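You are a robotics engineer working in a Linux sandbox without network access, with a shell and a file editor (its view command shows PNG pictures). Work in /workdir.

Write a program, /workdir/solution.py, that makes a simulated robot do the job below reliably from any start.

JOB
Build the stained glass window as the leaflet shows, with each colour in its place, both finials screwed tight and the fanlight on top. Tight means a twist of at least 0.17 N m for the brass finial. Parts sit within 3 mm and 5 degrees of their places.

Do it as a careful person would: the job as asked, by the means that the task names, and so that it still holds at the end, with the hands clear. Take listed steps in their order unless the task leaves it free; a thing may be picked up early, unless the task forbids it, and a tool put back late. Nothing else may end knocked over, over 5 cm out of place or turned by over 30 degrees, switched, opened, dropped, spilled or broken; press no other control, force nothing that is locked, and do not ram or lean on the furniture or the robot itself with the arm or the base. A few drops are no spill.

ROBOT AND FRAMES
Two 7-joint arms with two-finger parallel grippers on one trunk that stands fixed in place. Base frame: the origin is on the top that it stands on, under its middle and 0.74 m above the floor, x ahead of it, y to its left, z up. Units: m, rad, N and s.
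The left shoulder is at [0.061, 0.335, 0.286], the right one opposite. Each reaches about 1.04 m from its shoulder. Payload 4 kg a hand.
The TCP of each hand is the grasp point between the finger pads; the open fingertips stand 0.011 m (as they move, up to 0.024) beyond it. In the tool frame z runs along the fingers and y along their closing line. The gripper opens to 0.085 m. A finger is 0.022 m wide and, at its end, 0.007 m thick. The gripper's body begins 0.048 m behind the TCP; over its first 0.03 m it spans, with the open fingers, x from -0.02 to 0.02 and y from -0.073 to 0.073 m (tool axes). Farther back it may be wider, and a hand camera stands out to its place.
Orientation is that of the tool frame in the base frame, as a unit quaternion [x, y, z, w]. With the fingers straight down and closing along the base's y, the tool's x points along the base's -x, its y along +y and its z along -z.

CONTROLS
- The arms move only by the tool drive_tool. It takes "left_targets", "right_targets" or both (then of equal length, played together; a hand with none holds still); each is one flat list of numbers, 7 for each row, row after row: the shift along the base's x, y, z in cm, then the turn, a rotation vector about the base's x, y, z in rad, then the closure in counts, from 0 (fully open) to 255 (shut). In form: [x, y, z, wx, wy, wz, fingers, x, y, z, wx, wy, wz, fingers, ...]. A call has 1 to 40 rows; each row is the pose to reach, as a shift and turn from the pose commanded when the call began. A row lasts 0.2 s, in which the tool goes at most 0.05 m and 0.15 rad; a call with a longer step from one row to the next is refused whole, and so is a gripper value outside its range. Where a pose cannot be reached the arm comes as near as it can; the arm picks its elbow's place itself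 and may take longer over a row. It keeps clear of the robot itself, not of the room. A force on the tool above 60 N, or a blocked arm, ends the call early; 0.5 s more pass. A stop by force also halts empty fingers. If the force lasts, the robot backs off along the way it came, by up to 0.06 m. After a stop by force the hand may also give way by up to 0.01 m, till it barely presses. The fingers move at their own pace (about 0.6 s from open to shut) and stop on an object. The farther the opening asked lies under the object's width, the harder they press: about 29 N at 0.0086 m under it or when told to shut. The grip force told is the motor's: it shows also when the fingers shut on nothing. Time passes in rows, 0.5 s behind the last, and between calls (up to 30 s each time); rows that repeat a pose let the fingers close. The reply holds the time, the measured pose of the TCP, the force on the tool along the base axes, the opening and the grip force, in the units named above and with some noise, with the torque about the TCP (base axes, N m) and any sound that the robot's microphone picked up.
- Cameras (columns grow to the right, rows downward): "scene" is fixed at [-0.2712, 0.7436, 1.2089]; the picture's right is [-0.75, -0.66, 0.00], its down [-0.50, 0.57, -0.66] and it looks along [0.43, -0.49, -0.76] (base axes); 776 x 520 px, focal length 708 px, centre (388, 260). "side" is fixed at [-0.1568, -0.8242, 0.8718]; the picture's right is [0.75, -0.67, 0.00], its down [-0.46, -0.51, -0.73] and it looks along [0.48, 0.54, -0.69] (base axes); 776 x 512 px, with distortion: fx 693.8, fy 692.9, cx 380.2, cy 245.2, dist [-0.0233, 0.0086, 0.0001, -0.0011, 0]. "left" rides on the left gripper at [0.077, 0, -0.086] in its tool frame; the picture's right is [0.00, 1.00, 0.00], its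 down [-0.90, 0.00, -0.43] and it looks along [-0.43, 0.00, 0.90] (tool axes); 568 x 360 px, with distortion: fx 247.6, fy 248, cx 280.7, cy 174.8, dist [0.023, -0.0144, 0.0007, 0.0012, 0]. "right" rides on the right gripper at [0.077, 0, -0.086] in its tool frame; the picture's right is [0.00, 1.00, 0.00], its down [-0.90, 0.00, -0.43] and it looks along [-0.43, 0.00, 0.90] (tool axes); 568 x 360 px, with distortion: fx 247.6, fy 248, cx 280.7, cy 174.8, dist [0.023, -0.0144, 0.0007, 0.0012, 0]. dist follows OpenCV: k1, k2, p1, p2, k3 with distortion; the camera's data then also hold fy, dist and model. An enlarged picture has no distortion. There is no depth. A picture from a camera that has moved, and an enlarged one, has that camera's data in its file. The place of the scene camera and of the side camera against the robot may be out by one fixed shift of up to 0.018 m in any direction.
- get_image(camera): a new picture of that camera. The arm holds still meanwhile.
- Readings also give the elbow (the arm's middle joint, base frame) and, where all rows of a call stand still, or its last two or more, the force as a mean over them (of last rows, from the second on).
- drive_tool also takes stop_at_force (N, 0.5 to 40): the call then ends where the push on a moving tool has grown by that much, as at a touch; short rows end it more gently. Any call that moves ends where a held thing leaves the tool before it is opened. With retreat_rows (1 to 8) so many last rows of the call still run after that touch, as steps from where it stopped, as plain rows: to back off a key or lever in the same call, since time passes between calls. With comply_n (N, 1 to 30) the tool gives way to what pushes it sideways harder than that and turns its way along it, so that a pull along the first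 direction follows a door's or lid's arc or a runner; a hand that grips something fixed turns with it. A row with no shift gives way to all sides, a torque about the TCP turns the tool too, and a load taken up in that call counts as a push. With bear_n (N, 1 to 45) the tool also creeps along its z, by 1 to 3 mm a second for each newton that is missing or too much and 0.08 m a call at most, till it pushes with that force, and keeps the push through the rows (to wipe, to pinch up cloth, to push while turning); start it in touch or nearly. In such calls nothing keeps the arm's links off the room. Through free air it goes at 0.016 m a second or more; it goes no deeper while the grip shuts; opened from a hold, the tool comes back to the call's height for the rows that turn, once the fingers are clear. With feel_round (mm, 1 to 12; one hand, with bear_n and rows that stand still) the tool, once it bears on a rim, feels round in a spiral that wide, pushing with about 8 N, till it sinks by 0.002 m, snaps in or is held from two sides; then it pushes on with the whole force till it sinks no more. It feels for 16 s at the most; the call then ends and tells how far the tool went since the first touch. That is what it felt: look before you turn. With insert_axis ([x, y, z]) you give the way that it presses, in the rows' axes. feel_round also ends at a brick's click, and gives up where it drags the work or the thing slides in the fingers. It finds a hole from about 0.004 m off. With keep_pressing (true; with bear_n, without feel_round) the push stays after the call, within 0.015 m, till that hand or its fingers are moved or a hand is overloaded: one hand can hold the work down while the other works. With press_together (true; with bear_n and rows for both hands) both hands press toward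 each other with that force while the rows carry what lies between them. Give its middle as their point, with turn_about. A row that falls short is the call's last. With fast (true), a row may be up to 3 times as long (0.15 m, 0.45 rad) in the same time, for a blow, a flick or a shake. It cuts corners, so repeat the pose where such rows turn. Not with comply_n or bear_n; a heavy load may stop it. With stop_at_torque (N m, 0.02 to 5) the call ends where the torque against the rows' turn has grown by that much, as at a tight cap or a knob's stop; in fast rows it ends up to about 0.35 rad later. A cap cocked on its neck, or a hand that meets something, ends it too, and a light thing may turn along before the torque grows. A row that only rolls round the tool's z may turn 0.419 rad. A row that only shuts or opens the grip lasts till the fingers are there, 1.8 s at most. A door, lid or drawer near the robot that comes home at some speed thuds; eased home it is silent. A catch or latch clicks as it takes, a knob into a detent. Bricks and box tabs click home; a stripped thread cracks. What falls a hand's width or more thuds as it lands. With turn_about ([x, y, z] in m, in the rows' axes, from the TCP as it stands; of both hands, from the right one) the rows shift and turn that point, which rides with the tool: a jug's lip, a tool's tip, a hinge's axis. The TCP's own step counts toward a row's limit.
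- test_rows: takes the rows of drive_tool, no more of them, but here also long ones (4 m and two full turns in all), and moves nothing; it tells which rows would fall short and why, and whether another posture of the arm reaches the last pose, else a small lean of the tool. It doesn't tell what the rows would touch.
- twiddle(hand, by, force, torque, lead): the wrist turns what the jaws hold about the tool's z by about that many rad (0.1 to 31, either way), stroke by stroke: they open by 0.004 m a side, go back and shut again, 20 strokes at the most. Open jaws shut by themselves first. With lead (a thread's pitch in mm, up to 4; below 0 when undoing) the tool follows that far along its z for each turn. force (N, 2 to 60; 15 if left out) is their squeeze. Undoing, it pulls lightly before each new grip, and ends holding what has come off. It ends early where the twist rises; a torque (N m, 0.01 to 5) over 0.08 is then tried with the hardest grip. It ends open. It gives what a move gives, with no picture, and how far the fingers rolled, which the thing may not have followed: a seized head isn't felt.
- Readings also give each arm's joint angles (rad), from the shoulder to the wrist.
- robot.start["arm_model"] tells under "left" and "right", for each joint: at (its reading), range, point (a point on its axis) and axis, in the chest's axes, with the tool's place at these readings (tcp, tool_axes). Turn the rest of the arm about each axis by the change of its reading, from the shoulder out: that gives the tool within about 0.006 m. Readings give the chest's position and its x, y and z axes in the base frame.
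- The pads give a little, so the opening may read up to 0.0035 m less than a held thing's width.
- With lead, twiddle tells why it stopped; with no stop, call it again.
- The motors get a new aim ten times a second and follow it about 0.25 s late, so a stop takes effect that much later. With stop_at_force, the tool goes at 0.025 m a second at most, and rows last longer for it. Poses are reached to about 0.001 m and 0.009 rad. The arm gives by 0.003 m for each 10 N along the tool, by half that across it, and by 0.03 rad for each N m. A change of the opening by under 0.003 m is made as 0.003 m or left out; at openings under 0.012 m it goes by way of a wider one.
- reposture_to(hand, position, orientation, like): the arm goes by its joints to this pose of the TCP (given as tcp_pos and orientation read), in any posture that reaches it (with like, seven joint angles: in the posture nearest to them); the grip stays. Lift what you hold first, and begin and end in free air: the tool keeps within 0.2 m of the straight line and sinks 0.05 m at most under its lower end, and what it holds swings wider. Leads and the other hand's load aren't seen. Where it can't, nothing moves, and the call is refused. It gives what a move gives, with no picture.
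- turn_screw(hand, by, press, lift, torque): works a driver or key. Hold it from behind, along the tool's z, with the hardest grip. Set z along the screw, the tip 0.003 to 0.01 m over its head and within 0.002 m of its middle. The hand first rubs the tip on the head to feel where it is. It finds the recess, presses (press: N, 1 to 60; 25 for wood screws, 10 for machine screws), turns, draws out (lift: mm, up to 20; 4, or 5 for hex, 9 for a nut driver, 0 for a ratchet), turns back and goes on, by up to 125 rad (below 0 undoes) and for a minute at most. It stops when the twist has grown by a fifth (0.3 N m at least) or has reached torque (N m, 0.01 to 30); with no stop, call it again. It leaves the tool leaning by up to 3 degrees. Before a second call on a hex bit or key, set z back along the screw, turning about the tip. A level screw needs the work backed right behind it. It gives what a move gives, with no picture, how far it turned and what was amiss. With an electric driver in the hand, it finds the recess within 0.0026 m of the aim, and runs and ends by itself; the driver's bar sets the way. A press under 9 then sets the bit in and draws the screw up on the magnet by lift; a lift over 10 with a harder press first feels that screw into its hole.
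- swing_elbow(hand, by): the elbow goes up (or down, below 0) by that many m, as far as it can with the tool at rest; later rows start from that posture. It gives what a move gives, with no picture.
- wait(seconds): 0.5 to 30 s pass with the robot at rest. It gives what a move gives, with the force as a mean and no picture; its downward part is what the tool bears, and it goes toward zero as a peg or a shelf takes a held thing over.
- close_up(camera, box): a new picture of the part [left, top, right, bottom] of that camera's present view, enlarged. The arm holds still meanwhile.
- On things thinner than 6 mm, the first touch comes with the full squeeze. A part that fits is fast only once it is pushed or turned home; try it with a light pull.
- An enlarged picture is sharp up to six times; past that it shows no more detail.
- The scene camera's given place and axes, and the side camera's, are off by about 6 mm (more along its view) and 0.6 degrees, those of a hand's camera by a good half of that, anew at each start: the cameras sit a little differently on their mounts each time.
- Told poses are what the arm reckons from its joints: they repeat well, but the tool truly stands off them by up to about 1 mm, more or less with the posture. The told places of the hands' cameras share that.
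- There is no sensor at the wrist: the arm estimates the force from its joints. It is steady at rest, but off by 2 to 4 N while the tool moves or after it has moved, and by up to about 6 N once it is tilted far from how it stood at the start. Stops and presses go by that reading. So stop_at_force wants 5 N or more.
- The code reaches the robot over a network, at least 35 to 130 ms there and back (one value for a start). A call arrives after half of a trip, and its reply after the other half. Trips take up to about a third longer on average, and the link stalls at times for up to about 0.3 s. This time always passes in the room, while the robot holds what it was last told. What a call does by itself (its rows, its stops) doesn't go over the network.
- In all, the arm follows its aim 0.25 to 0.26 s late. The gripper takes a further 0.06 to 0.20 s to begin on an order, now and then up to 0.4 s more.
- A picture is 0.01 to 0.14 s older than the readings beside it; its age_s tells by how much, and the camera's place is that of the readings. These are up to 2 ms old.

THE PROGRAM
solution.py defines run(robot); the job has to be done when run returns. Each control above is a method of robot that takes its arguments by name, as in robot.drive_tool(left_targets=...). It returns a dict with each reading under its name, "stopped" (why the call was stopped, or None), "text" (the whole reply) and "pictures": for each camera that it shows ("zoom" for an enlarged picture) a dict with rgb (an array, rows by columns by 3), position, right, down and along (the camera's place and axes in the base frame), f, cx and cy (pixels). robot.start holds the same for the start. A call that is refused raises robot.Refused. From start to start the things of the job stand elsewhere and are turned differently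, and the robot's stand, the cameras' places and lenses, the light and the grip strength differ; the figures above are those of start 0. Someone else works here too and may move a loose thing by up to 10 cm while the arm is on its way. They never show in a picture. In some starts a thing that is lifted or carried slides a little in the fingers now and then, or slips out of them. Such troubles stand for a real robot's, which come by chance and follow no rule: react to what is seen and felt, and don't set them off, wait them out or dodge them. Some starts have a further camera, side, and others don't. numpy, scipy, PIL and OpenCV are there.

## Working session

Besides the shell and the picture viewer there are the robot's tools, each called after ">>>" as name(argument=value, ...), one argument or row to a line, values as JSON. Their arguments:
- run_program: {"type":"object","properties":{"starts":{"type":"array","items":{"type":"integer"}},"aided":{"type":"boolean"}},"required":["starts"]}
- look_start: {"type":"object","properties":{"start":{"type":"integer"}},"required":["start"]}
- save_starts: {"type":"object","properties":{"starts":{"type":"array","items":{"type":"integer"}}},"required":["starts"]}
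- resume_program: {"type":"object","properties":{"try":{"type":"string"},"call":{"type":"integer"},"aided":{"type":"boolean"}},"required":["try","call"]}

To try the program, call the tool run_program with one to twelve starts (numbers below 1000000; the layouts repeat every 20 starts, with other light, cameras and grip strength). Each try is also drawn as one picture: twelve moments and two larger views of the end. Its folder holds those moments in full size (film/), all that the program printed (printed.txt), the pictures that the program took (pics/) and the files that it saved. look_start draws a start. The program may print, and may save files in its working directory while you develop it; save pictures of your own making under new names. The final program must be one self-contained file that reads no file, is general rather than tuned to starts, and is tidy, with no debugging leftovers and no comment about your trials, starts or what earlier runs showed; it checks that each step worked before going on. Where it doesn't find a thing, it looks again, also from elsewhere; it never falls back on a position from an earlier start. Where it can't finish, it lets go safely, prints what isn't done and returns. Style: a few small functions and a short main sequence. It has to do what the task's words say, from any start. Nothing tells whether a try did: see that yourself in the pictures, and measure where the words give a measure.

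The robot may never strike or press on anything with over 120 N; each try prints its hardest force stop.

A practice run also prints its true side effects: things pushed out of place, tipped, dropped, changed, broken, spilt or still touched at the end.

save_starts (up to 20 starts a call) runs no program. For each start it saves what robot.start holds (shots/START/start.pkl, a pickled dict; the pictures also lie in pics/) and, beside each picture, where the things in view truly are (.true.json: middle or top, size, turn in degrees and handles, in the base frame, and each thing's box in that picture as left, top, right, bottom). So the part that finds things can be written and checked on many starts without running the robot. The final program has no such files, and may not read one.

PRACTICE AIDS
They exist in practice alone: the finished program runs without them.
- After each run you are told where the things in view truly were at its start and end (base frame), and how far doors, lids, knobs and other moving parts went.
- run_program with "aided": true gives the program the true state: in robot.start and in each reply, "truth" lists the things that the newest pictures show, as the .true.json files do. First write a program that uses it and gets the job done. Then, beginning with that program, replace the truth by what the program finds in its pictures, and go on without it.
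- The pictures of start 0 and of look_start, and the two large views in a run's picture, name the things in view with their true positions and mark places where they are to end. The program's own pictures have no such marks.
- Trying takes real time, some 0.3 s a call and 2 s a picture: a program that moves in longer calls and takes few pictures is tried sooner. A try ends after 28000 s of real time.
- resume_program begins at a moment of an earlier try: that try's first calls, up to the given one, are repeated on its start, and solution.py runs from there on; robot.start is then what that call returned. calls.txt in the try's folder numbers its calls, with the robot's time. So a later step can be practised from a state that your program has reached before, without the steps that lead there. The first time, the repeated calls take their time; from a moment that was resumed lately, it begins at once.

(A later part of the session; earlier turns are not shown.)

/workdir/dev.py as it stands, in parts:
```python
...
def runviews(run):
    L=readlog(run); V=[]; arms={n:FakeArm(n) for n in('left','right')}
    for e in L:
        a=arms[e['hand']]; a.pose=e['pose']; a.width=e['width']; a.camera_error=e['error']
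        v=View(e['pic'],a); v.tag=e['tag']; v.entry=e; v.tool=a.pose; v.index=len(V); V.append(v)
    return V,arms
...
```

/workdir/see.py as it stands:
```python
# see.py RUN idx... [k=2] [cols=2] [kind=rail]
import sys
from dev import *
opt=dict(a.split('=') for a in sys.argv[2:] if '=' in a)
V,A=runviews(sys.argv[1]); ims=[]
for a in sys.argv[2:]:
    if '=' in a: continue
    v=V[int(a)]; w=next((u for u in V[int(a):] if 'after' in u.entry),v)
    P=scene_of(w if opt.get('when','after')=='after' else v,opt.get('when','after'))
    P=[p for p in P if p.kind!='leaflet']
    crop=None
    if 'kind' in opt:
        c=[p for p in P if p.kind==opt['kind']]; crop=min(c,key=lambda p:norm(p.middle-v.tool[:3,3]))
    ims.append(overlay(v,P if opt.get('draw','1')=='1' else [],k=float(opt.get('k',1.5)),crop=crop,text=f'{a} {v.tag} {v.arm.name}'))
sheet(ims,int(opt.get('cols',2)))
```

>>> run_program(
  starts=[102,103,104,105,106,107],
)

```text
start 102: the program ran to its end; ended at 1896 s after 1230 calls; force stops 0; side effects: none; picture: runs/040_start102/film.png
truly, at the start (base frame, m): orosi window frame middle [0.393, 0.028, 0.103], turned -93.0 degrees; grooved bar middle [0.39, 0.37, 0.102], turned -90.0 degrees; grooved bar middle [0.39, 0.31, 0.102], turned -90.0 degrees; grooved bar middle [0.39, 0.25, 0.102], turned -90.0 degrees; red pane middle [0.405, -0.42, 0.033], turned -90.0 degrees; blue pane middle [0.405, -0.5, 0.033], turned -90.0 degrees; blue pane middle [0.48, -0.5, 0.033], turned -90.0 degrees; red pane middle [0.48, -0.34, 0.033], turned -90.0 degrees; yellow pane middle [0.33, -0.34, 0.033], turned -90.0 degrees; green pane middle [0.255, -0.42, 0.033], turned -90.0 degrees; green pane middle [0.33, -0.42, 0.033],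 turned -90.0 degrees; yellow pane middle [0.48, -0.42, 0.033], turned -90.0 degrees; blue pane middle [0.405, -0.34, 0.033], turned -90.0 degrees; red pane middle [0.255, -0.34, 0.033], turned -90.0 degrees; red pane middle [0.33, -0.5, 0.033], turned -90.0 degrees; blue pane middle [0.254, -0.5, 0.033], turned -90.0 degrees
truly, at the end (base frame, m): orosi window frame middle [0.393, 0.028, 0.103], turned -93.0 degrees; grooved bar middle [0.393, 0.028, 0.099], turned -93.0 degrees; grooved bar middle [0.396, 0.089, 0.099], turned -93.0 degrees; grooved bar middle [0.39, -0.032, 0.099], turned -93.0 degrees; red pane middle [0.397, 0.119, 0.055], turned -93.0 degrees; blue pane middle [0.392, -0.002, 0.055], turned -93.0 degrees; blue pane middle [0.389, -0.063, 0.155], turned -93.0 degrees; red pane middle [0.388, -0.063, 0.055], turned -93.0 degrees; yellow pane middle [0.388, -0.063, 0.105], turned -93.0 degrees; green pane middle [0.394, 0.058, 0.105], turned -93.0 degrees; green pane middle [0.391, -0.002, 0.105], turned -93.0 degrees; yellow pane middle [0.397, 0.119, 0.105], turned -93.0 degrees; blue pane middle [0.397, 0.119, 0.155], turned -93.0 degrees; red pane middle [0.394, 0.059, 0.155], turned -93.0 degrees; red pane middle [0.391, -0.002, 0.155], turned -93.0 degrees; blue pane middle [0.395, 0.059, 0.055], turned -93.0 degrees

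start 103: the program ran to its end; ended at 1510 s after 952 calls; force stops 0; side effects: none; picture: runs/040_start103/film.png
truly, at the start (base frame, m): orosi window frame middle [0.38, 0.02, 0.103], turned -90.0 degrees; grooved bar middle [0.39, 0.37, 0.102], turned -90.0 degrees; grooved bar middle [0.39, 0.31, 0.102], turned -90.0 degrees; grooved bar middle [0.39, 0.25, 0.102], turned -90.0 degrees; red pane middle [0.405, -0.42, 0.033], turned -90.0 degrees; blue pane middle [0.405, -0.5, 0.033], turned -90.0 degrees; blue pane middle [0.48, -0.5, 0.033], turned -90.0 degrees; red pane middle [0.48, -0.34, 0.033], turned -90.0 degrees; yellow pane middle [0.33, -0.34, 0.033], turned -90.0 degrees; green pane middle [0.255, -0.42, 0.033], turned -90.0 degrees; green pane middle [0.33, -0.42, 0.033], turned -90.0 degrees; yellow pane middle [0.48, -0.42, 0.033], turned -90.0 degrees; blue pane middle [0.405, -0.34, 0.033], turned -90.0 degrees; red pane middle [0.255, -0.34, 0.033], turned -90.0 degrees; red pane middle [0.33, -0.5, 0.033], turned -90.0 degrees; blue pane middle [0.254, -0.5, 0.033], turned -90.0 degrees
truly, at the end (base frame, m): orosi window frame middle [0.38, 0.02, 0.103], turned -90.0 degrees; grooved bar middle [0.38, -0.041, 0.099], turned -90.0 degrees; grooved bar middle [0.38, 0.081, 0.099], turned -90.0 degrees; grooved bar middle [0.38, 0.02, 0.099], turned -90.0 degrees; red pane middle [0.38, -0.011, 0.155], turned -90.0 degrees; blue pane middle [0.381, -0.01, 0.055], turned -90.0 degrees; blue pane middle [0.381, 0.112, 0.155], turned -90.0 degrees; red pane middle [0.38, 0.112, 0.055], turned -90.0 degrees; yellow pane middle [0.38, -0.071, 0.105], turned -90.0 degrees; green pane middle [0.381, 0.05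, 0.105], turned -90.0 degrees; green pane middle [0.38, -0.011, 0.105], turned -90.0 degrees; yellow pane middle [0.381, 0.111, 0.105], turned -90.0 degrees; blue pane middle [0.379, -0.071, 0.155], turned -90.0 degrees; red pane middle [0.38, 0.05, 0.155], turned -90.0 degrees; red pane middle [0.38, -0.072, 0.055], turned -90.0 degrees; blue pane middle [0.381, 0.051, 0.055], turned -90.0 degrees

start 104: the program ran to its end; ended at 1504 s after 994 calls; force stops 0; side effects: none; picture: runs/040_start104/film.png
truly, at the start (base frame, m): orosi window frame middle [0.391, 0.025, 0.103], turned -89.0 degrees; grooved bar middle [0.39, 0.37, 0.102], turned -90.0 degrees; grooved bar middle [0.39, 0.31, 0.102], turned -90.0 degrees; grooved bar middle [0.39, 0.25, 0.102], turned -90.0 degrees; red pane middle [0.405, -0.42, 0.033], turned -90.0 degrees; blue pane middle [0.405, -0.5, 0.033], turned -90.0 degrees; blue pane middle [0.48, -0.5, 0.033], turned -90.0 degrees; red pane middle [0.48, -0.34, 0.033], turned -90.0 degrees; yellow pane middle [0.33, -0.34, 0.033], turned -90.0 degrees; green pane middle [0.255, -0.42, 0.033], turned -90.0 degrees; green pane middle [0.33, -0.42, 0.033], turned -90.0 degrees; yellow pane middle [0.48, -0.42, 0.033], turned -90.0 degrees; blue pane middle [0.405, -0.34, 0.033], turned -90.0 degrees; red pane middle [0.255, -0.34, 0.033], turned -90.0 degrees; red pane middle [0.33, -0.5, 0.033], turned -90.0 degrees; blue pane middle [0.254, -0.5, 0.033], turned -90.0 degrees
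truly, at the end (base frame, m): orosi window frame middle [0.391, 0.025, 0.103], turned -89.0 degrees; grooved bar middle [0.389, 0.087, 0.099], turned -89.0 degrees; grooved bar middle [0.391, 0.026, 0.099], turned -89.0 degrees; grooved bar middle [0.392, -0.035, 0.099], turned -89.0 degrees; red pane middle [0.391, -0.005, 0.155], turned -89.0 degrees; blue pane middle [0.388, 0.117, 0.155], turned -89.0 degrees; blue pane middle [0.39, 0.056, 0.055], turned -89.0 degrees; red pane middle [0.393, -0.067, 0.055], turned -89.0 degrees; yellow pane middle [0.393, -0.066, 0.105], turned -89.0 degrees; green pane middle [0.39, 0.056, 0.105], turned -89.0 degrees; green pane middle [0.391, -0.005, 0.105], turned -89.0 degrees; yellow pane middle [0.389, 0.117, 0.105], turned -89.0 degrees; blue pane middle [0.393, -0.066, 0.155], turned -89.0 degrees; red pane middle [0.389, 0.056, 0.155], turned -89.0 degrees; red pane middle [0.388, 0.117, 0.055], turned -89.0 degrees; blue pane middle [0.391, -0.005, 0.055], turned -89.0 degrees

start 105: the program ran to its end; ended at 1653 s after 1106 calls; force stops 0; side effects: none; picture: runs/040_start105/film.png
truly, at the start (base frame, m): orosi window frame middle [0.38, 0.02, 0.103], turned -90.0 degrees; grooved bar middle [0.39, 0.37, 0.102], turned -90.0 degrees; grooved bar middle [0.39, 0.31, 0.102], turned -90.0 degrees; grooved bar middle [0.39, 0.25, 0.102], turned -90.0 degrees; red pane middle [0.405, -0.42, 0.033], turned -90.0 degrees; blue pane middle [0.405, -0.5, 0.033], turned -90.0 degrees; blue pane middle [0.48, -0.5, 0.033], turned -90.0 degrees; red pane middle [0.48, -0.34, 0.033], turned -90.0 degrees; yellow pane middle [0.33, -0.34, 0.033], turned -90.0 degrees; green pane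 middle [0.255, -0.42, 0.033], turned -90.0 degrees; green pane middle [0.33, -0.42, 0.033], turned -90.0 degrees; yellow pane middle [0.48, -0.42, 0.033], turned -90.0 degrees; blue pane middle [0.405, -0.34, 0.033], turned -90.0 degrees; red pane middle [0.255, -0.34, 0.033], turned -90.0 degrees; red pane middle [0.33, -0.5, 0.033], turned -90.0 degrees; blue pane middle [0.254, -0.5, 0.033], turned -90.0 degrees
truly, at the end (base frame, m): orosi window frame middle [0.38, 0.02, 0.103], turned -90.0 degrees; grooved bar middle [0.38, 0.081, 0.099], turned -90.0 degrees; grooved bar middle [0.38, 0.02, 0.099], turned -90.0 degrees; grooved bar middle [0.38, -0.041, 0.099], turned -90.0 degrees; red pane middle [0.38, -0.011, 0.155], turned -90.0 degrees; blue pane middle [0.38, 0.112, 0.155], turned -90.0 degrees; blue pane middle [0.38, 0.05, 0.055], turned -90.0 degrees; red pane middle [0.381, -0.071, 0.055], turned -90.0 degrees; yellow pane middle [0.381, -0.072, 0.105], turned -90.0 degrees; green pane middle [0.38, 0.05, 0.105], turned -90.0 degrees; green pane middle [0.381, -0.011, 0.105], turned -90.0 degrees; yellow pane middle [0.379, 0.111, 0.105], turned -90.0 degrees; blue pane middle [0.38, -0.011, 0.055], turned -90.0 degrees; red pane middle [0.38, 0.05, 0.155], turned -90.0 degrees; red pane middle [0.38, 0.112, 0.055], turned -90.0 degrees; blue pane middle [0.38, -0.071, 0.155], turned -90.0 degrees

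start 106: the program ran to its end; ended at 1798 s after 1178 calls; force stops 0; side effects: none; picture: runs/040_start106/film.png
truly, at the start (base frame, m): orosi window frame middle [0.38, 0.02, 0.103], turned -90.0 degrees; grooved bar middle [0.39, 0.37, 0.102], turned -90.0 degrees; grooved bar middle [0.39, 0.31, 0.102], turned -90.0 degrees; grooved bar middle [0.39, 0.25, 0.102], turned -90.0 degrees; red pane middle [0.405, -0.42, 0.033], turned -90.0 degrees; blue pane middle [0.405, -0.5, 0.033], turned -90.0 degrees; blue pane middle [0.48, -0.5, 0.033], turned -90.0 degrees; red pane middle [0.48, -0.34, 0.033], turned -90.0 degrees; yellow pane middle [0.33, -0.34, 0.033], turned -90.0 degrees; green pane middle [0.255, -0.42, 0.033], turned -90.0 degrees; green pane middle [0.33, -0.42, 0.033], turned -90.0 degrees; yellow pane middle [0.48, -0.42, 0.033], turned -90.0 degrees; blue pane middle [0.405, -0.34, 0.033], turned -90.0 degrees; red pane middle [0.255, -0.34, 0.033], turned -90.0 degrees; red pane middle [0.33, -0.5, 0.033], turned -90.0 degrees; blue pane middle [0.255, -0.5, 0.033], turned -90.0 degrees
truly, at the end (base frame, m): orosi window frame middle [0.38, 0.02, 0.103], turned -90.0 degrees; grooved bar middle [0.38, 0.02, 0.099], turned -90.0 degrees; grooved bar middle [0.381, 0.081, 0.099], turned -90.0 degrees; grooved bar middle [0.38, -0.041, 0.099], turned -90.0 degrees; red pane middle [0.381, -0.01, 0.155], turned -90.0 degrees; blue pane middle [0.381, -0.071, 0.155], turned -90.0 degrees; blue pane middle [0.381, 0.111, 0.155], turned -90.0 degrees; red pane middle [0.38, -0.071, 0.055], turned -90.0 degrees; yellow pane middle [0.381, -0.071, 0.105], turned -90.0 degrees; green pane middle [0.38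, 0.05, 0.105], turned -90.0 degrees; green pane middle [0.381, -0.01, 0.105], turned -90.0 degrees; yellow pane middle [0.381, 0.111, 0.105], turned -90.0 degrees; blue pane middle [0.38, 0.05, 0.055], turned -90.0 degrees; red pane middle [0.381, 0.05, 0.155], turned -90.0 degrees; red pane middle [0.381, 0.112, 0.055], turned -90.0 degrees; blue pane middle [0.381, -0.01, 0.055], turned -90.0 degrees

start 107: the program ran to its end; ended at 1599 s after 1015 calls; force stops 0; side effects: none; picture: runs/040_start107/film.png
truly, at the start (base frame, m): orosi window frame middle [0.28, 0.02, 0.103], turned -90.0 degrees; grooved bar middle [0.29, 0.37, 0.102], turned -90.0 degrees; grooved bar middle [0.29, 0.31, 0.102], turned -90.0 degrees; grooved bar middle [0.29, 0.25, 0.102], turned -90.0 degrees; red pane middle [0.316, -0.422, 0.033], turned -90.0 degrees; blue pane middle [0.317, -0.502, 0.033], turned -90.0 degrees; blue pane middle [0.392, -0.502, 0.033], turned -90.0 degrees; red pane middle [0.391, -0.342, 0.033], turned -90.0 degrees; yellow pane middle [0.241, -0.343, 0.033], turned -90.0 degrees; green pane middle [0.166, -0.424, 0.033], turned -90.0 degrees; green pane middle [0.241, -0.423, 0.033], turned -90.0 degrees; yellow pane middle [0.391, -0.422, 0.033], turned -90.0 degrees; blue pane middle [0.316, -0.342, 0.033], turned -90.0 degrees; red pane middle [0.166, -0.344, 0.033], turned -90.0 degrees; red pane middle [0.242, -0.503, 0.033], turned -90.0 degrees; blue pane middle [0.167, -0.504, 0.033], turned -90.0 degrees
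truly, at the end (base frame, m): orosi window frame middle [0.28, 0.02, 0.103], turned -90.0 degrees; grooved bar middle [0.28, 0.02, 0.099], turned -90.0 degrees; grooved bar middle [0.28, 0.081, 0.099], turned -90.0 degrees; grooved bar middle [0.28, -0.041, 0.099], turned -90.0 degrees; red pane middle [0.28, -0.011, 0.155], turned -90.0 degrees; blue pane middle [0.28, 0.05, 0.055], turned -90.0 degrees; blue pane middle [0.28, -0.01, 0.055], turned -89.0 degrees; red pane middle [0.28, 0.111, 0.055], turned -90.0 degrees; yellow pane middle [0.28, 0.111, 0.105], turned -90.0 degrees; green pane middle [0.28, 0.05, 0.105], turned -90.0 degrees; green pane middle [0.28, -0.01, 0.105], turned -90.0 degrees; yellow pane middle [0.279, -0.072, 0.105], turned -90.0 degrees; blue pane middle [0.28, -0.072, 0.155], turned -90.0 degrees; red pane middle [0.279, 0.05, 0.155], turned 90.0 degrees; red pane middle [0.279, -0.071, 0.055], turned -90.0 degrees; blue pane middle [0.279, 0.111, 0.155], turned -90.0 degrees
```

```bash
cd /workdir && ./sm 040 | cut -c1-420; for s in 102 103 104 105 106 107; do grep -o "last view.*" runs/040_start$s/printed.txt | awk '{print $3}' | sort -n | head -5 | tr '\n' ' '; echo; done
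```

```text
040_start102 t=1886 snd0.01 ba snd0.49 ba snd0.31 ba pa pa pa ! pa pa pa pa pa pa pa pa pa snd1.56 ra1 fi:set down ! fi:set down snd0.81 fi fi:set down fi:set down snd0.36 fi snd-0.51 fa BUILT real 3645 MB 324 cpu 484
      #345 t=459 pick right red pane [ 330. -501. 32.] build approach [ 0. 0. -1.] cam [0. 1. 0.] goal [397. 119. 80.]
      #351 t=469 drive_tool stopped in row 2 (right hand): the held thing left the tool; the comma []
   !! the red pane slipped out of the fingers
      #827 t=1035 inspected finial q 0.39 moved [ 0.2 -0.3 0.5] turned 86 86 up [ 0.99 0.07 -0.1 ] pics 132 134 3
      #827 t=1035 last view 0.25
   !! the finial is not where it was
040_start103 t=1501 snd0.77 ba s18 snd-2.49 ba s8 snd7.3 ba s18 pa pa pa pa pa pa pa pa ! s11 pa pa pa s6 pa ! snd2.02 ra4 snd0.09 fi snd0.54 fi snd-0.89 fa BUILT real 3135 MB 310 cpu 386
      #526 t=651 pick right blue pane [ 479. -501. 32.] build approach [ 0. -0. -1.] cam [ 0. -1. 0.] goal [380. -71. 130.]
      #532 t=660 drive_tool stopped in row 2 (right hand): the held thing left the tool; the comma []
   !! the blue pane slipped out of the fingers
      #765 t=933 last view 0.89
      #766 t=933 pick left rail [344. 366. 19.] build approach [-0. -0. -1.] cam [-0.06 -1. 0. ] goal [380. 20. 180.]
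   !! fingers blocked
040_start104 t=1496 snd-0.17 ba1 snd0.28 ba snd0.23 ba pa pa pa pa pa pa pa pa pa pa pa pa snd0.21 ra1 fi:set down snd-0.4 fi fi:set down fi:set down snd1.24 fi1 snd-1.08 fa BUILT real 3163 MB 301 cpu 415
040_start105 t=1644 snd0.17 ba s8 snd6.93 ba1 s12 snd10.56 ba pa pa pa pa pa pa pa pa pa pa pa pa snd1.01 ra snd-0.7 fi ! fi:set down ! fi:set down fi:set down snd1.38 fi1 snd-0.96 fa BUILT real 3257 MB 299 cpu 428
      #746 t=1067 drive_tool ["left hand out of reach, approached as far as the arm can: row 3 (row 3: the arm would meet the robot's body; short by 0.008 m and 0.0 rad)"]
      #747 t=1068 drive_tool ["left hand out of reach, approached as far as the arm can: row 1 (row 1: the arm would meet the robot's body; short by 0.036 m and 0.0 rad)"]
   !! the left arm was held up on its way
      #875 t=1197 inspected finial q 0.38 moved [ 0.7 -1.1 -0.2] turned 128 48 up [-0.61 -0.79 -0.1 ] pics 137 142 6
      #875 t=1197 last view 0.20
   !! the finial is not where it was
040_start106 t=1789 snd0.78 ba snd-0.22 ba s10 snd9.18 ba pa s7 pa pa pa pa pa pa pa pa pa s16 ! pa s6 pa snd2.02 ra fi:set down fi:set down snd-1.38 fi fi:set down fi:set down snd1. fi snd-3.16 fa ! snd-0.56 fa BUILT real 3468 MB 300 cpu 408
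      #632 t=786 picked w=5.9 off plan [0. 0.73 0.59]
      #637 t=791 held q 0.75 moved [ 0.41 0.11 -15.58 0.01 -0.03 0.05]
   !! the red pane sits askew in the fingers
      #1066 t=1672 in [ 0.96 0.87 -0.6 ]
      #1072 t=1677 NOT FILLED q 0.11
   !! the fanlight does not sit in its place
040_start107 t=1588 snd0.87 ba s7 snd7.24 ba s7 snd7.36 ba pa pa pa pa pa pa pa pa pa pa pa:hand over pa pa snd4.42 ra1 fi:set down snd0.93 fi fi:set down fi:set down snd0.6 fi snd-0.76 fa BUILT real 3299 MB 302 cpu 422
0.25 0.67 0.71 0.72 0.75 
0.80 0.82 0.85 0.86 0.86 
0.55 0.65 0.75 0.75 0.75 
0.20 0.27 0.74 0.77 0.78 
0.68 0.73 0.74 0.74 0.77 
0.34 0.41 0.50 0.66 0.68 
```

```bash
cd /workdir && W=200 ./pl 040_start106 1035 1180 | grep -v "posture" | cut -c1-190; echo -----; W=200 ./pl 040_start105 715 900 | grep -v "posture\|unreach" | cut -c1-190; echo ----; W=200 ./pl 040_start103 750 830 | grep -v "posture\|unreach" | cut -c1-190
```

```text
#1035 t=1641 filled q 0.79 
#1035 t=1641 ==== place fanlight [ 0. 194.]
#1047 t=1650 inspected fanlight q 0.92 moved [ 0.1 -0.1 0.3] turned 0 0 up [-0. -0. 1.] pics 158 160 3
#1047 t=1650 last view 0.87
#1048 t=1650 pick left fanlight [495. 310. 52.] build approach [-0. 0. -1.] cam [ 0. -1. -0.] goal [380. 20. 194.]
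#1054 t=1658 picked w=5.9 off plan [ 0. 0.08 -0.23]
#1061 t=1665 held q 0.95 moved [ 0.11 0.53 -0. 0. -0.01 0.01] 
#1064 t=1670 sounded [-0.01 0. -3.16]
#1066 t=1672 in [ 0.96 0.87 -0.6 ]
#1072 t=1677 NOT FILLED q 0.11 
the fanlight does not sit in its place
#1136 t=1748 sits in survey fanlight False 0.36
#1136 t=1748 survey: frame [380.01 20.54 -0.18] leaflet [ 528.49 -409.68 0.56] 1 loose of 1 pic 180
#1136 t=1748 fanlight [375. 21. 239.] up [-0.15 -0. 0.99] 0.95 
#1136 t=1748 ==== place fanlight [ 0. 194.]
#1151 t=1766 inspected fanlight q 0.95 moved [ 0.4 0.2 -0.6] turned 0 0 up [-0.14 0. 0.99] pics 181 183 3
#1152 t=1766 pick left fanlight [376. 21. 239.] build approach [ 0. 0. -1.] cam [-0. -1. -0.] goal [380. 20. 194.]
#1158 t=1774 picked w=5.9 off plan [0. 0.12 0.36]
#1161 t=1776 held q 0.77 moved [ 0.19 -0.11 -0. -0. 0.02 0.01] 
#1164 t=1781 sounded [ 0. 0. -0.56]
#1166 t=1784 in [1.64 0.88 0. ]
#1172 t=1789 filled q 0.82 
The window is built.
real 3468
peak MB 300 cpu 408
-----
#716 t=842 picked w=24.8 off plan [-0. -1.03 0.46]
#722 t=849 held q 0.18 moved [-0.19 -0.12 0.37 -0.43 0.04 -0.01] 
#725 t=854 sounded [-0. -0. -0.7]
#727 t=856 in [-0.14 0.13 5.4 ]
#731 t=1047 screwed True
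#737 t=1051 filled q 0.74 
#737 t=1051 ==== place finial [125. 194.]
#746 t=1067 drive_tool ["left hand out of reach, approached as far as the arm can: row 3 (row 3: the arm would meet the robot's body; short by 0.008 m and 0.0 rad)"]
#747 t=1068 drive_tool ["left hand out of reach, approached as far as the arm can: row 1 (row 1: the arm would meet the robot's body; short by 0.036 m and 0.0 rad)"]
the left arm was held up on its way
#812 t=1134 survey: frame [379.78 19.88 0.01] leaflet [ 528.44 -406.96 0.58] 2 loose of 2 pic 130
#812 t=1134 fanlight [495. 310. 51.] up [0.01 0. 1. ] 0.93 
#812 t=1134 finial [210. 385. 13.] up [ 0.56 0.8 -0.21] 0.69 
#812 t=1134 ==== place finial [125. 194.]
#825 t=1150 inspected finial q 0.67 moved [ 0.2 -2.1 -0.4] turned 9 180 up [ 0.56 0.82 -0.05] pics 131 133 3
#836 t=1159 inspected finial q 0.63 moved [-0. 0.2 0. ] turned 1 179 up [ 0.56 0.83 -0.06] pics 131 136 6
#837 t=1159 pick left finial [210. 384. 12.] set down approach [-0.4 -0.63 -0.66] cam [-0.35 -0.56 0.75] goal [260. 150. 0.]
#845 t=1172 picked w=16.8 off plan [ 0. 10.15 0.7 ]
#845 t=1172 set down finial [259.76 149.86 0.18 0. 0. 0. ]
#853 t=1183 ==== place finial [125. 194.]
#864 t=1189 inspected finial q 0.4 moved [ -2. -1.8 -13.7] turned 104 10 up [-0.18 0.95 -0.24] pics 137 139 3
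#864 t=1189 last view 0.27
#875 t=1197 inspected finial q 0.38 moved [ 0.7 -1.1 -0.2] turned 128 48 up [-0.61 -0.79 -0.1 ] pics 137 142 6
#875 t=1197 last view 0.20
the finial is not where it was
----
#754 t=924 inspected rail q 0.9 moved [-0.3 0.4 0.6] turned 13 13 up [ 0.02 -0. 1. ] pics 124 126 3
#754 t=924 last view 0.82
#765 t=933 inspected rail q 0.91 moved [-0. -0. -0.2] turned 0 0 up [ 0.02 -0. 1. ] pics 124 129 6
#765 t=933 last view 0.89
#766 t=933 pick left rail [344. 366. 19.] build approach [-0. -0. -1.] cam [-0.06 -1. 0. ] goal [380. 20. 180.]
fingers blocked
#772 t=943 ==== place rail [ 0. 180.]
#784 t=951 inspected rail q 0.97 moved [-0. 0.4 -0.4] turned 0 0 up [0.02 0. 1. ] pics 130 132 3
#784 t=951 last view 0.94
#785 t=951 pick left rail [344. 366. 19.] build approach [-0. -0. -1.] cam [-0.06 -1. 0. ] goal [380. 20. 180.]
#791 t=961 picked w=24.0 off plan [0. 0.15 0.08]
#796 t=965 held q 0.92 moved [-0.07 0.16 -1.16 0. 0. 0. ] 
#799 t=971 sounded [-0. -0. 2.02]
#813 t=987 in [ 1.43 0.14 -0.51]
#819 t=993 filled q 0.93 
#819 t=993 ==== place finial [-125. 194.]
```

```bash
cd /workdir && cp -r src old/src_v11 && rm -f runs/039_*/log.pks && ./mk 'dict({"*": dict(limit=8, rand=dict(fanlight=1.0), most=3, fuse=(1, 6), skip=["pane", "finial"], panes=0)})'
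```

```text
(no output)
```

>>> run_program(
  starts=[108,109,110,111,112,113],
)

```text
start 108: the program ran to its end; ended at 790 s after 597 calls; force stops 0; side effects: none; picture: runs/041_start108/film.png
truly, at the start (base frame, m): orosi window frame middle [0.391, 0.026, 0.103], turned -91.0 degrees; grooved bar middle [0.39, 0.37, 0.102], turned -90.0 degrees; grooved bar middle [0.39, 0.31, 0.102], turned -90.0 degrees; grooved bar middle [0.39, 0.25, 0.102], turned -90.0 degrees; red pane middle [0.405, -0.42, 0.033], turned -90.0 degrees; blue pane middle [0.405, -0.5, 0.033], turned -90.0 degrees; blue pane middle [0.48, -0.5, 0.033], turned -90.0 degrees; red pane middle [0.48, -0.34, 0.033], turned -90.0 degrees; yellow pane middle [0.33, -0.34, 0.033], turned -90.0 degrees; green pane middle [0.255, -0.42, 0.033], turned -90.0 degrees; green pane middle [0.33, -0.42, 0.033], turned -90.0 degrees; yellow pane middle [0.48, -0.42, 0.033], turned -90.0 degrees; blue pane middle [0.405, -0.34, 0.033], turned -90.0 degrees; red pane middle [0.255, -0.34, 0.033], turned -90.0 degrees; red pane middle [0.33, -0.5, 0.033], turned -90.0 degrees; blue pane middle [0.254, -0.5, 0.033], turned -90.0 degrees
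truly, at the end (base frame, m): orosi window frame middle [0.391, 0.026, 0.103], turned -91.0 degrees; grooved bar middle [0.392, 0.087, 0.1], turned -91.0 degrees; grooved bar middle [0.392, 0.026, 0.1], turned -91.0 degrees; grooved bar middle [0.39, -0.035, 0.1], turned -91.0 degrees; red pane middle [0.405, -0.42, 0.033], turned -90.0 degrees; blue pane middle [0.405, -0.5, 0.033], turned -90.0 degrees; blue pane middle [0.48, -0.5, 0.033], turned -90.0 degrees; red pane middle [0.48, -0.34, 0.033], turned -90.0 degrees; yellow pane middle [0.33, -0.34, 0.033], turned -90.0 degrees; green pane middle [0.255, -0.42, 0.033], turned -90.0 degrees; green pane middle [0.33, -0.42, 0.033], turned -90.0 degrees; yellow pane middle [0.48, -0.42, 0.033], turned -90.0 degrees; blue pane middle [0.405, -0.34, 0.033], turned -90.0 degrees; red pane middle [0.255, -0.34, 0.033], turned -90.0 degrees; red pane middle [0.33, -0.5, 0.033], turned -90.0 degrees; blue pane middle [0.254, -0.5, 0.033], turned -90.0 degrees

start 109: the program ran to its end; ended at 1206 s after 870 calls; force stops 0; side effects: none; picture: runs/041_start109/film.png
truly, at the start (base frame, m): orosi window frame middle [0.38, 0.02, 0.103], turned -90.0 degrees; grooved bar middle [0.39, 0.37, 0.102], turned -90.0 degrees; grooved bar middle [0.39, 0.31, 0.102], turned -90.0 degrees; grooved bar middle [0.39, 0.25, 0.102], turned -90.0 degrees; red pane middle [0.405, -0.42, 0.033], turned -90.0 degrees; blue pane middle [0.405, -0.5, 0.033], turned -90.0 degrees; blue pane middle [0.48, -0.5, 0.033], turned -90.0 degrees; red pane middle [0.48, -0.34, 0.033], turned -90.0 degrees; yellow pane middle [0.33, -0.34, 0.033], turned -90.0 degrees; green pane middle [0.255, -0.42,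 0.033], turned -90.0 degrees; green pane middle [0.33, -0.42, 0.033], turned -90.0 degrees; yellow pane middle [0.48, -0.42, 0.033], turned -90.0 degrees; blue pane middle [0.405, -0.34, 0.033], turned -90.0 degrees; red pane middle [0.255, -0.34, 0.033], turned -90.0 degrees; red pane middle [0.33, -0.5, 0.033], turned -90.0 degrees; blue pane middle [0.254, -0.5, 0.033], turned -90.0 degrees
truly, at the end (base frame, m): orosi window frame middle [0.38, 0.02, 0.103], turned -90.0 degrees; grooved bar middle [0.38, 0.02, 0.1], turned -90.0 degrees; grooved bar middle [0.38, 0.081, 0.1], turned -90.0 degrees; grooved bar middle [0.38, -0.041, 0.1], turned -90.0 degrees; red pane middle [0.405, -0.42, 0.033], turned -90.0 degrees; blue pane middle [0.405, -0.5, 0.033], turned -90.0 degrees; blue pane middle [0.48, -0.5, 0.033], turned -90.0 degrees; red pane middle [0.48, -0.34, 0.033], turned -90.0 degrees; yellow pane middle [0.33, -0.34, 0.033], turned -90.0 degrees; green pane middle [0.255, -0.42, 0.033], turned -90.0 degrees; green pane middle [0.33, -0.42, 0.033], turned -90.0 degrees; yellow pane middle [0.48, -0.42, 0.033], turned -90.0 degrees; blue pane middle [0.405, -0.34, 0.033], turned -90.0 degrees; red pane middle [0.255, -0.34, 0.033], turned -90.0 degrees; red pane middle [0.33, -0.5, 0.033], turned -90.0 degrees; blue pane middle [0.254, -0.5, 0.033], turned -90.0 degrees

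start 110: the program ran to its end; ended at 740 s after 563 calls; force stops 0; side effects: none; picture: runs/041_start110/film.png
truly, at the start (base frame, m): orosi window frame middle [0.385, 0.019, 0.103], turned -89.0 degrees; grooved bar middle [0.39, 0.37, 0.102], turned -90.0 degrees; grooved bar middle [0.39, 0.31, 0.102], turned -90.0 degrees; grooved bar middle [0.39, 0.25, 0.102], turned -90.0 degrees; red pane middle [0.405, -0.42, 0.033], turned -90.0 degrees; blue pane middle [0.405, -0.5, 0.033], turned -90.0 degrees; blue pane middle [0.48, -0.5, 0.033], turned -90.0 degrees; red pane middle [0.48, -0.34, 0.033], turned -90.0 degrees; yellow pane middle [0.33, -0.34, 0.033], turned -90.0 degrees; green pane middle [0.255, -0.42, 0.033], turned -90.0 degrees; green pane middle [0.33, -0.42, 0.033], turned -90.0 degrees; yellow pane middle [0.48, -0.42, 0.033], turned -90.0 degrees; blue pane middle [0.405, -0.34, 0.033], turned -90.0 degrees; red pane middle [0.255, -0.34, 0.033], turned -90.0 degrees; red pane middle [0.33, -0.5, 0.033], turned -90.0 degrees; blue pane middle [0.254, -0.5, 0.033], turned -90.0 degrees
truly, at the end (base frame, m): orosi window frame middle [0.385, 0.019, 0.103], turned -89.0 degrees; grooved bar middle [0.383, 0.08, 0.1], turned -89.0 degrees; grooved bar middle [0.385, 0.019, 0.1], turned -89.0 degrees; grooved bar middle [0.386, -0.042, 0.1], turned -89.0 degrees; red pane middle [0.405, -0.42, 0.033], turned -90.0 degrees; blue pane middle [0.405, -0.5, 0.033], turned -90.0 degrees; blue pane middle [0.48, -0.5, 0.033], turned -90.0 degrees; red pane middle [0.48, -0.34, 0.033], turned -90.0 degrees; yellow pane middle [0.33, -0.34, 0.033], turned -90.0 degrees; green pane middle [0.255, -0.42,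 0.033], turned -90.0 degrees; green pane middle [0.33, -0.42, 0.033], turned -90.0 degrees; yellow pane middle [0.48, -0.42, 0.033], turned -90.0 degrees; blue pane middle [0.405, -0.34, 0.033], turned -90.0 degrees; red pane middle [0.255, -0.34, 0.033], turned -90.0 degrees; red pane middle [0.33, -0.5, 0.033], turned -90.0 degrees; blue pane middle [0.254, -0.5, 0.033], turned -90.0 degrees

start 111: the program ran to its end; ended at 1062 s after 834 calls; force stops 0; side effects: none; picture: runs/041_start111/film.png
truly, at the start (base frame, m): orosi window frame middle [0.387, 0.02, 0.103], turned -89.0 degrees; grooved bar middle [0.39, 0.37, 0.102], turned -90.0 degrees; grooved bar middle [0.39, 0.31, 0.102], turned -90.0 degrees; grooved bar middle [0.39, 0.25, 0.102], turned -90.0 degrees; red pane middle [0.405, -0.42, 0.033], turned -90.0 degrees; blue pane middle [0.405, -0.5, 0.033], turned -90.0 degrees; blue pane middle [0.48, -0.5, 0.033], turned -90.0 degrees; red pane middle [0.48, -0.34, 0.033], turned -90.0 degrees; yellow pane middle [0.33, -0.34, 0.033], turned -90.0 degrees; green pane middle [0.255, -0.42, 0.033], turned -90.0 degrees; green pane middle [0.33, -0.42, 0.033], turned -90.0 degrees; yellow pane middle [0.48, -0.42, 0.033], turned -90.0 degrees; blue pane middle [0.405, -0.34, 0.033], turned -90.0 degrees; red pane middle [0.255, -0.34, 0.033], turned -90.0 degrees; red pane middle [0.33, -0.5, 0.033], turned -90.0 degrees; blue pane middle [0.254, -0.5, 0.033], turned -90.0 degrees
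truly, at the end (base frame, m): orosi window frame middle [0.387, 0.02, 0.103], turned -89.0 degrees; grooved bar middle [0.386, 0.081, 0.1], turned -90.0 degrees; grooved bar middle [0.387, 0.02, 0.1], turned -89.0 degrees; grooved bar middle [0.387, -0.041, 0.1], turned -89.0 degrees; red pane middle [0.405, -0.42, 0.033], turned -90.0 degrees; blue pane middle [0.405, -0.5, 0.033], turned -90.0 degrees; blue pane middle [0.48, -0.5, 0.033], turned -90.0 degrees; red pane middle [0.48, -0.34, 0.033], turned -90.0 degrees; yellow pane middle [0.33, -0.34, 0.033], turned -90.0 degrees; green pane middle [0.255, -0.42, 0.033], turned -90.0 degrees; green pane middle [0.33, -0.42, 0.033], turned -90.0 degrees; yellow pane middle [0.48, -0.42, 0.033], turned -90.0 degrees; blue pane middle [0.405, -0.34, 0.033], turned -90.0 degrees; red pane middle [0.255, -0.34, 0.033], turned -90.0 degrees; red pane middle [0.33, -0.5, 0.033], turned -90.0 degrees; blue pane middle [0.254, -0.5, 0.033], turned -90.0 degrees

start 112: the program ran to its end; ended at 1182 s after 910 calls; force stops 0; side effects: none; picture: runs/041_start112/film.png
truly, at the start (base frame, m): orosi window frame middle [0.38, 0.02, 0.103], turned -90.0 degrees; grooved bar middle [0.39, 0.37, 0.102], turned -90.0 degrees; grooved bar middle [0.39, 0.31, 0.102], turned -90.0 degrees; grooved bar middle [0.39, 0.25, 0.102], turned -90.0 degrees; red pane middle [0.405, -0.42, 0.033], turned -90.0 degrees; blue pane middle [0.405, -0.5, 0.033], turned -90.0 degrees; blue pane middle [0.48, -0.5, 0.033], turned -90.0 degrees; red pane middle [0.48, -0.34, 0.033], turned -90.0 degrees; yellow pane middle [0.33, -0.34, 0.033], turned -90.0 degrees; green pane middle [0.255, -0.42, 0.033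], turned -90.0 degrees; green pane middle [0.33, -0.42, 0.033], turned -90.0 degrees; yellow pane middle [0.48, -0.42, 0.033], turned -90.0 degrees; blue pane middle [0.405, -0.34, 0.033], turned -90.0 degrees; red pane middle [0.255, -0.34, 0.033], turned -90.0 degrees; red pane middle [0.33, -0.5, 0.033], turned -90.0 degrees; blue pane middle [0.254, -0.5, 0.033], turned -90.0 degrees
truly, at the end (base frame, m): orosi window frame middle [0.38, 0.02, 0.103], turned -90.0 degrees; grooved bar middle [0.38, 0.081, 0.1], turned -90.0 degrees; grooved bar middle [0.38, 0.02, 0.1], turned -90.0 degrees; grooved bar middle [0.38, -0.041, 0.1], turned -90.0 degrees; red pane middle [0.405, -0.42, 0.033], turned -90.0 degrees; blue pane middle [0.405, -0.5, 0.033], turned -90.0 degrees; blue pane middle [0.48, -0.5, 0.033], turned -90.0 degrees; red pane middle [0.48, -0.34, 0.033], turned -90.0 degrees; yellow pane middle [0.33, -0.34, 0.033], turned -90.0 degrees; green pane middle [0.255, -0.42, 0.033], turned -90.0 degrees; green pane middle [0.33, -0.42, 0.033], turned -90.0 degrees; yellow pane middle [0.48, -0.42, 0.033], turned -90.0 degrees; blue pane middle [0.405, -0.34, 0.033], turned -90.0 degrees; red pane middle [0.255, -0.34, 0.033], turned -90.0 degrees; red pane middle [0.33, -0.5, 0.033], turned -90.0 degrees; blue pane middle [0.254, -0.5, 0.033], turned -90.0 degrees

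start 113: the program ran to its end; ended at 856 s after 614 calls; force stops 0; side effects: none; picture: runs/041_start113/film.png
truly, at the start (base frame, m): orosi window frame middle [0.33, 0.02, 0.103], turned -90.0 degrees; grooved bar middle [0.34, 0.37, 0.102], turned -90.0 degrees; grooved bar middle [0.34, 0.31, 0.102], turned -90.0 degrees; grooved bar middle [0.34, 0.25, 0.102], turned -90.0 degrees; red pane middle [0.355, -0.42, 0.033], turned -90.0 degrees; blue pane middle [0.355, -0.5, 0.033], turned -90.0 degrees; blue pane middle [0.43, -0.5, 0.033], turned -90.0 degrees; red pane middle [0.43, -0.34, 0.033], turned -90.0 degrees; yellow pane middle [0.28, -0.34, 0.033], turned -90.0 degrees; green pane middle [0.205, -0.42, 0.033], turned -90.0 degrees; green pane middle [0.28, -0.42, 0.033], turned -90.0 degrees; yellow pane middle [0.43, -0.42, 0.033], turned -90.0 degrees; blue pane middle [0.355, -0.34, 0.033], turned -90.0 degrees; red pane middle [0.205, -0.34, 0.033], turned -90.0 degrees; red pane middle [0.28, -0.5, 0.033], turned -90.0 degrees; blue pane middle [0.204, -0.5, 0.033], turned -90.0 degrees
truly, at the end (base frame, m): orosi window frame middle [0.33, 0.02, 0.103], turned -90.0 degrees; grooved bar middle [0.33, 0.02, 0.1], turned -90.0 degrees; grooved bar middle [0.33, 0.081, 0.1], turned -90.0 degrees; grooved bar middle [0.33, -0.041, 0.1], turned -90.0 degrees; red pane middle [0.355, -0.42, 0.033], turned -90.0 degrees; blue pane middle [0.355, -0.5, 0.033], turned -90.0 degrees; blue pane middle [0.43, -0.5, 0.033], turned -90.0 degrees; red pane middle [0.43, -0.34, 0.033], turned -90.0 degrees; yellow pane middle [0.28, -0.34, 0.033], turned -90.0 degrees; green pane middle [0.205, -0.42, 0.033],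 turned -90.0 degrees; green pane middle [0.28, -0.42, 0.033], turned -90.0 degrees; yellow pane middle [0.43, -0.42, 0.033], turned -90.0 degrees; blue pane middle [0.355, -0.34, 0.033], turned -90.0 degrees; red pane middle [0.205, -0.34, 0.033], turned -90.0 degrees; red pane middle [0.28, -0.5, 0.033], turned -90.0 degrees; blue pane middle [0.204, -0.5, 0.033], turned -90.0 degrees
```

```bash
cd /workdir && ./sm 041 0 | grep '^041' | cut -c1-300; for s in 108 109 110 111 112 113; do echo "== $s"; sed -n '/==== place fanlight/,$p' runs/041_start$s/printed.txt | grep -E "DROPPING|^#[0-9]+ t=[0-9]+ +fanlight|drag|pick |picked|^[a-zA-Z]|filled|FILLED" | sed 's/  */ /g; s/ approach.*//; s/ off plan.*//' | grep -v "^real\|^peak\|slipped\|DROPPED" | cut -d' ' -f1,3- | cut -c1-100 | head -34; done
```

```text
041_start108 t=775 s10 snd8.14 ba s10 snd8.36 ba s13 snd10.96 ba3 snd0.91 ra2 ! ! fa:hand over ! fa:hand over ! fa:hand over snd-0.84 fa BUILT real 1704 MB 305 cpu 333
041_start109 t=1206 snd-0.37 ba s11 snd10.66 ba1 snd0.17 ba snd2.28 ra1 ! fa:hand over snd-11.34 fa7 ! ! ! ! ! ! ! ! real 2253 MB 313 cpu 507
041_start110 t=732 snd-0.34 ba snd-0.08 ba s9 snd8.02 ba s-4 snd-4.83 ra2 ! ! ! snd-1.22 fa BUILT real 1614 MB 302 cpu 319
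041_start111 t=1053 s8 snd5.78 ba snd0.09 ba s11 snd9.61 ba snd0.02 ra ! fa:hand over ! ! fa:hand over ! fa:hand over ! fa:hand over snd-0.08 fa2 BUILT real 2095 MB 310 cpu 421
041_start112 t=1182 s10 snd8.61 ba s7 snd6.53 ba1 snd-0.17 ba snd0.13 ra2 ! ! fa:hand over ! ! ! ! ! ! ! real 2237 MB 301 cpu 490
041_start113 t=846 snd0.68 ba snd0.02 ba snd0.04 ba snd0.28 ra4 ! ! ! snd-1.37 fa BUILT real 1593 MB 305 cpu 258
== 108
#272 pick left fanlight [496. 310. 53.] build
#342 fanlight [494. 311. 52.] up [0. 0. 1.] 0.82 
#356 pick left fanlight [495. 310. 53.] build
#362 picked w=6.0
#363 DROPPING fanlight from [495. 310. 241.]
#432 fanlight [570. 305. 7.] up [ 0.97 0.23 -0.09] 0.69 
#446 pick left fanlight [570. 305. 8.] hand over
fingers
#465 pick left fanlight [569. 304. 8.] hand over
fingers
#502 drag left fanlight [571. 304. 8.] -> [577. 249. 8.]
#525 pick left fanlight [576. 255. 8.] hand over
#533 picked w=71.2
#563 pick right fanlight [548. 40. 179.] build
#573 picked w=6.0
#591 filled q 0.88 
The is built.
== 109
#265 pick left fanlight [495. 310. 52.] build
#271 picked w=6.0
#272 DROPPING fanlight from [495. 310. 204.]
#341 fanlight [545. 327. 15.] up [ 0.96 0.04 -0.26] 0.69 
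#357 drag left fanlight [544. 327. 14.] -> [553. 273. 14.]
#397 drag left fanlight [552. 293. 9.] -> [561. 239. 9.]
#421 pick left fanlight [561. 242. 9.] hand over
#429 picked w=74.8
#447 pick right fanlight [533. 34. 180.] build
#457 picked w=6.0
#496 NOT FILLED q 0.28 
the does not sit in its place
no is found within reach
no is found within reach
no is found within reach
no is found within reach
no is found within reach
no is found within reach
ENOUGH
== 110
#265 pick left fanlight [495. 310. 52.] build
#271 picked w=6.0
#272 DROPPING fanlight from [495. 310. 278.]
#341 fanlight [491. 308. 51.] up [-0.11 -0. 0.99] 0.9 
#355 pick left fanlight [491. 307. 52.] build
#361 picked w=6.0
#362 DROPPING fanlight from [496. 307. 241.]
#431 fanlight [495. 307. 52.] up [ 0.01 -0. 1. ] 0.83 
#445 pick left fanlight [495. 308. 52.] build
#451 picked w=6.0
#452 DROPPING fanlight from [495. 307. 279.]
#521 fanlight [500. 308. 52.] up [ 0.13 -0. 0.99] 0.84 
#535 pick left fanlight [500. 309. 52.] build
#541 picked w=6.0
#557 filled q 0.8 
The is built.
== 111
#305 pick left fanlight [495. 310. 53.] build
#311 picked w=6.1
#313 DROPPING fanlight from [474. 281. 279.]
#382 fanlight [430. 278. 24.] up [-0.89 0.36 0.28] 0.59 
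#396 pick left fanlight [430. 277. 24.] hand over
fingers
the is not where it was
#510 fanlight [423. 272. 24.] up [-0.94 0.07 0.34] 0.85 
#538 pick left fanlight [423. 271. 25.] hand over
the missed the fanlight
#609 fanlight [430. 311. 27.] up [-0.87 0.43 0.24] 0.85 
#646 pick left fanlight [430. 311. 28.] hand over
#651 picked w=70.0
the is not where it was
#745 fanlight [512. 71. 4.] up [-0.1 -0.99 0.01] 0.79 
#760 pick left fanlight [512. 71. 4.] hand over
#768 picked w=70.0
#796 pick right fanlight [544. 43. 180.] build
#806 picked w=6.1
#828 filled q 0.96 
The is built.
== 112
#267 pick left fanlight [496. 310. 52.] build
#273 picked w=6.1
#274 DROPPING fanlight from [496. 309. 241.]
#343 fanlight [491. 309. 52.] up [-0.11 -0. 0.99] 0.96 
#357 pick left fanlight [491. 309. 52.] build
#363 picked w=6.1
#364 DROPPING fanlight from [496. 309. 278.]
#433 fanlight [438. 303. 22.] up [-0.89 -0.35 0.29] 0.61 
#469 pick left fanlight [437. 303. 22.] hand over
the missed the fanlight
#538 fanlight [442. 300. 21.] up [-0.9 -0.36 0.27] 0.63 
#581 drag left fanlight [440. 308. 22.] -> [476. 267. 22.]
the is not where it was
#668 fanlight [444. 309. 23.] up [-0.99 -0.01 0.13] 0.73 
#684 drag left fanlight [442. 307. 22.] -> [477. 265. 22.]
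the is not where it was
#771 fanlight [444. 309. 25.] up [-0.99 0.01 0.15] 0.73 
no is found within reach
#848 fanlight [442. 307. 22.] up [-0.96 -0.06 0.26] 0.8 
no is found within reach
#910 fanlight [442. 307. 22.] up [-0.96 -0.06 0.26] 0.78 
no is found within reach
ENOUGH
== 113
#315 pick left fanlight [445. 310. 52.] build
#321 picked w=6.0
#323 DROPPING fanlight from [436. 136. 204.]
#392 fanlight [439. 131. 45.] up [ 0. -0. 1.] 0.86 
#406 pick left fanlight [439. 131. 45.] build
#412 picked w=6.0
#413 DROPPING fanlight from [429. 93. 149.]
#482 fanlight [431. 102. 45.] up [ 0. -0. 1.] 0.94 
#497 pick left fanlight [431. 102. 45.] build
#503 picked w=6.0
#504 DROPPING fanlight from [438. 62. 182.]
#573 fanlight [438. 60. 45.] up [ 0. -0. 1.] 0.93 
#588 pick left fanlight [438. 59. 45.] build
#594 picked w=6.0
#608 filled q 0.95 
The is built.
```

```bash
cd /workdir && W=200 ./pl 041_start109 415 570 | grep -v "posture\|unreach" | cut -c1-190; ./py - <<'EOF' 2>/dev/null || true
EOF
cat py; cat > tmp/t87.py <<'EOF'
from dev import *
import sys
V,A=runviews(sys.argv[1]); print([(v.index,v.entry['call'],v.tag[:6],v.arm.name[0]) for v in V if int(sys.argv[2])<=v.entry['call']<=int(sys.argv[3])])
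EOF
./py tmp/t87.py 041_start109 421 530
```

```text
#420 t=586 inspected fanlight q 0.94 moved [ 0.1 3.9 -0.9] turned 1 1 up [ 0.99 0.06 -0.12] pics 78 80 3
#420 t=586 last view 0.93
#421 t=586 pick left fanlight [561. 242. 9.] hand over approach [-0. 0. -1.] cam [-0.06 1. 0. ] goal [529. 68. 152.]
#429 t=597 picked w=74.8 off plan [-1.21 -0.36 0. ]
#433 t=605 ==== place fanlight [ 0. 194.]
#446 t=617 inspected fanlight q 0.79 moved [ 2.7 -0.9 -2.4] turned 8 7 up [ 0.07 -0.79 0.62] pics 81 83 3
#446 t=617 last view 0.80
#447 t=617 pick right fanlight [533. 34. 180.] build approach [-0.07 0.79 -0.62] cam [ 1. 0.06 -0.04] goal [380. 20. 194.]
#457 t=634 picked w=6.0 off plan [-0. -0.66 0.23]
#463 t=641 held q 0.75 moved [ 0.27 -0.07 -0. -0. -0.06 -0.01] 
#467 t=646 sounded [ -0.01 0.03 -11.34]
#490 t=671 in [ 5.24 2.67 -0.6 ]
#496 t=676 NOT FILLED q 0.28 
the fanlight does not sit in its place
#560 t=754 sits in survey fanlight False 0.41
#560 t=754 survey: frame [379.88 19.62 -0.05] leaflet [ 528.65 -409.63 0.74] 14 loose of 1 pic 103
#560 t=754 finial [283. 90. 14.] up [-0.31 0.95 -0.08] 0.68 
#560 t=754 finial [249. 365. 21.] up [-0.44 -0.88 0.16] 0.83 
#560 t=754 ==== place fanlight [ 0. 194.]
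no fanlight is found within reach
#!/bin/bash
cd /workdir; rm -f tmp/a.png; OMP_NUM_THREADS=1 OPENBLAS_NUM_THREADS=1 PYTHONPATH=/workdir:$PYTHONPATH exec python3 "$@"
[(81, 440, 'look_r', 'r'), (82, 443, 'look_r', 'r'), (83, 446, 'look_r', 'r'), (84, 463, 'lower_', 'r'), (85, 496, 'is_fil', 'r'), (86, 505, 'sweep', 'l'), (87, 508, 'sweep', 'l'), (88, 511, 'sweep', 'l'), (89, 514, 'sweep', 'l'), (90, 517, 'sweep', 'l'), (91, 520, 'sweep', 'l'), (92, 523, 'sweep', 'l'), (93, 526, 'sweep', 'l'), (94, 529, 'sweep', 'l')]
```

```bash
cd /workdir && ./py see.py 041_start109 83 84 85 92 93 94 k=1.3 cols=2 when=before draw=1
```

```text
(no output)
```

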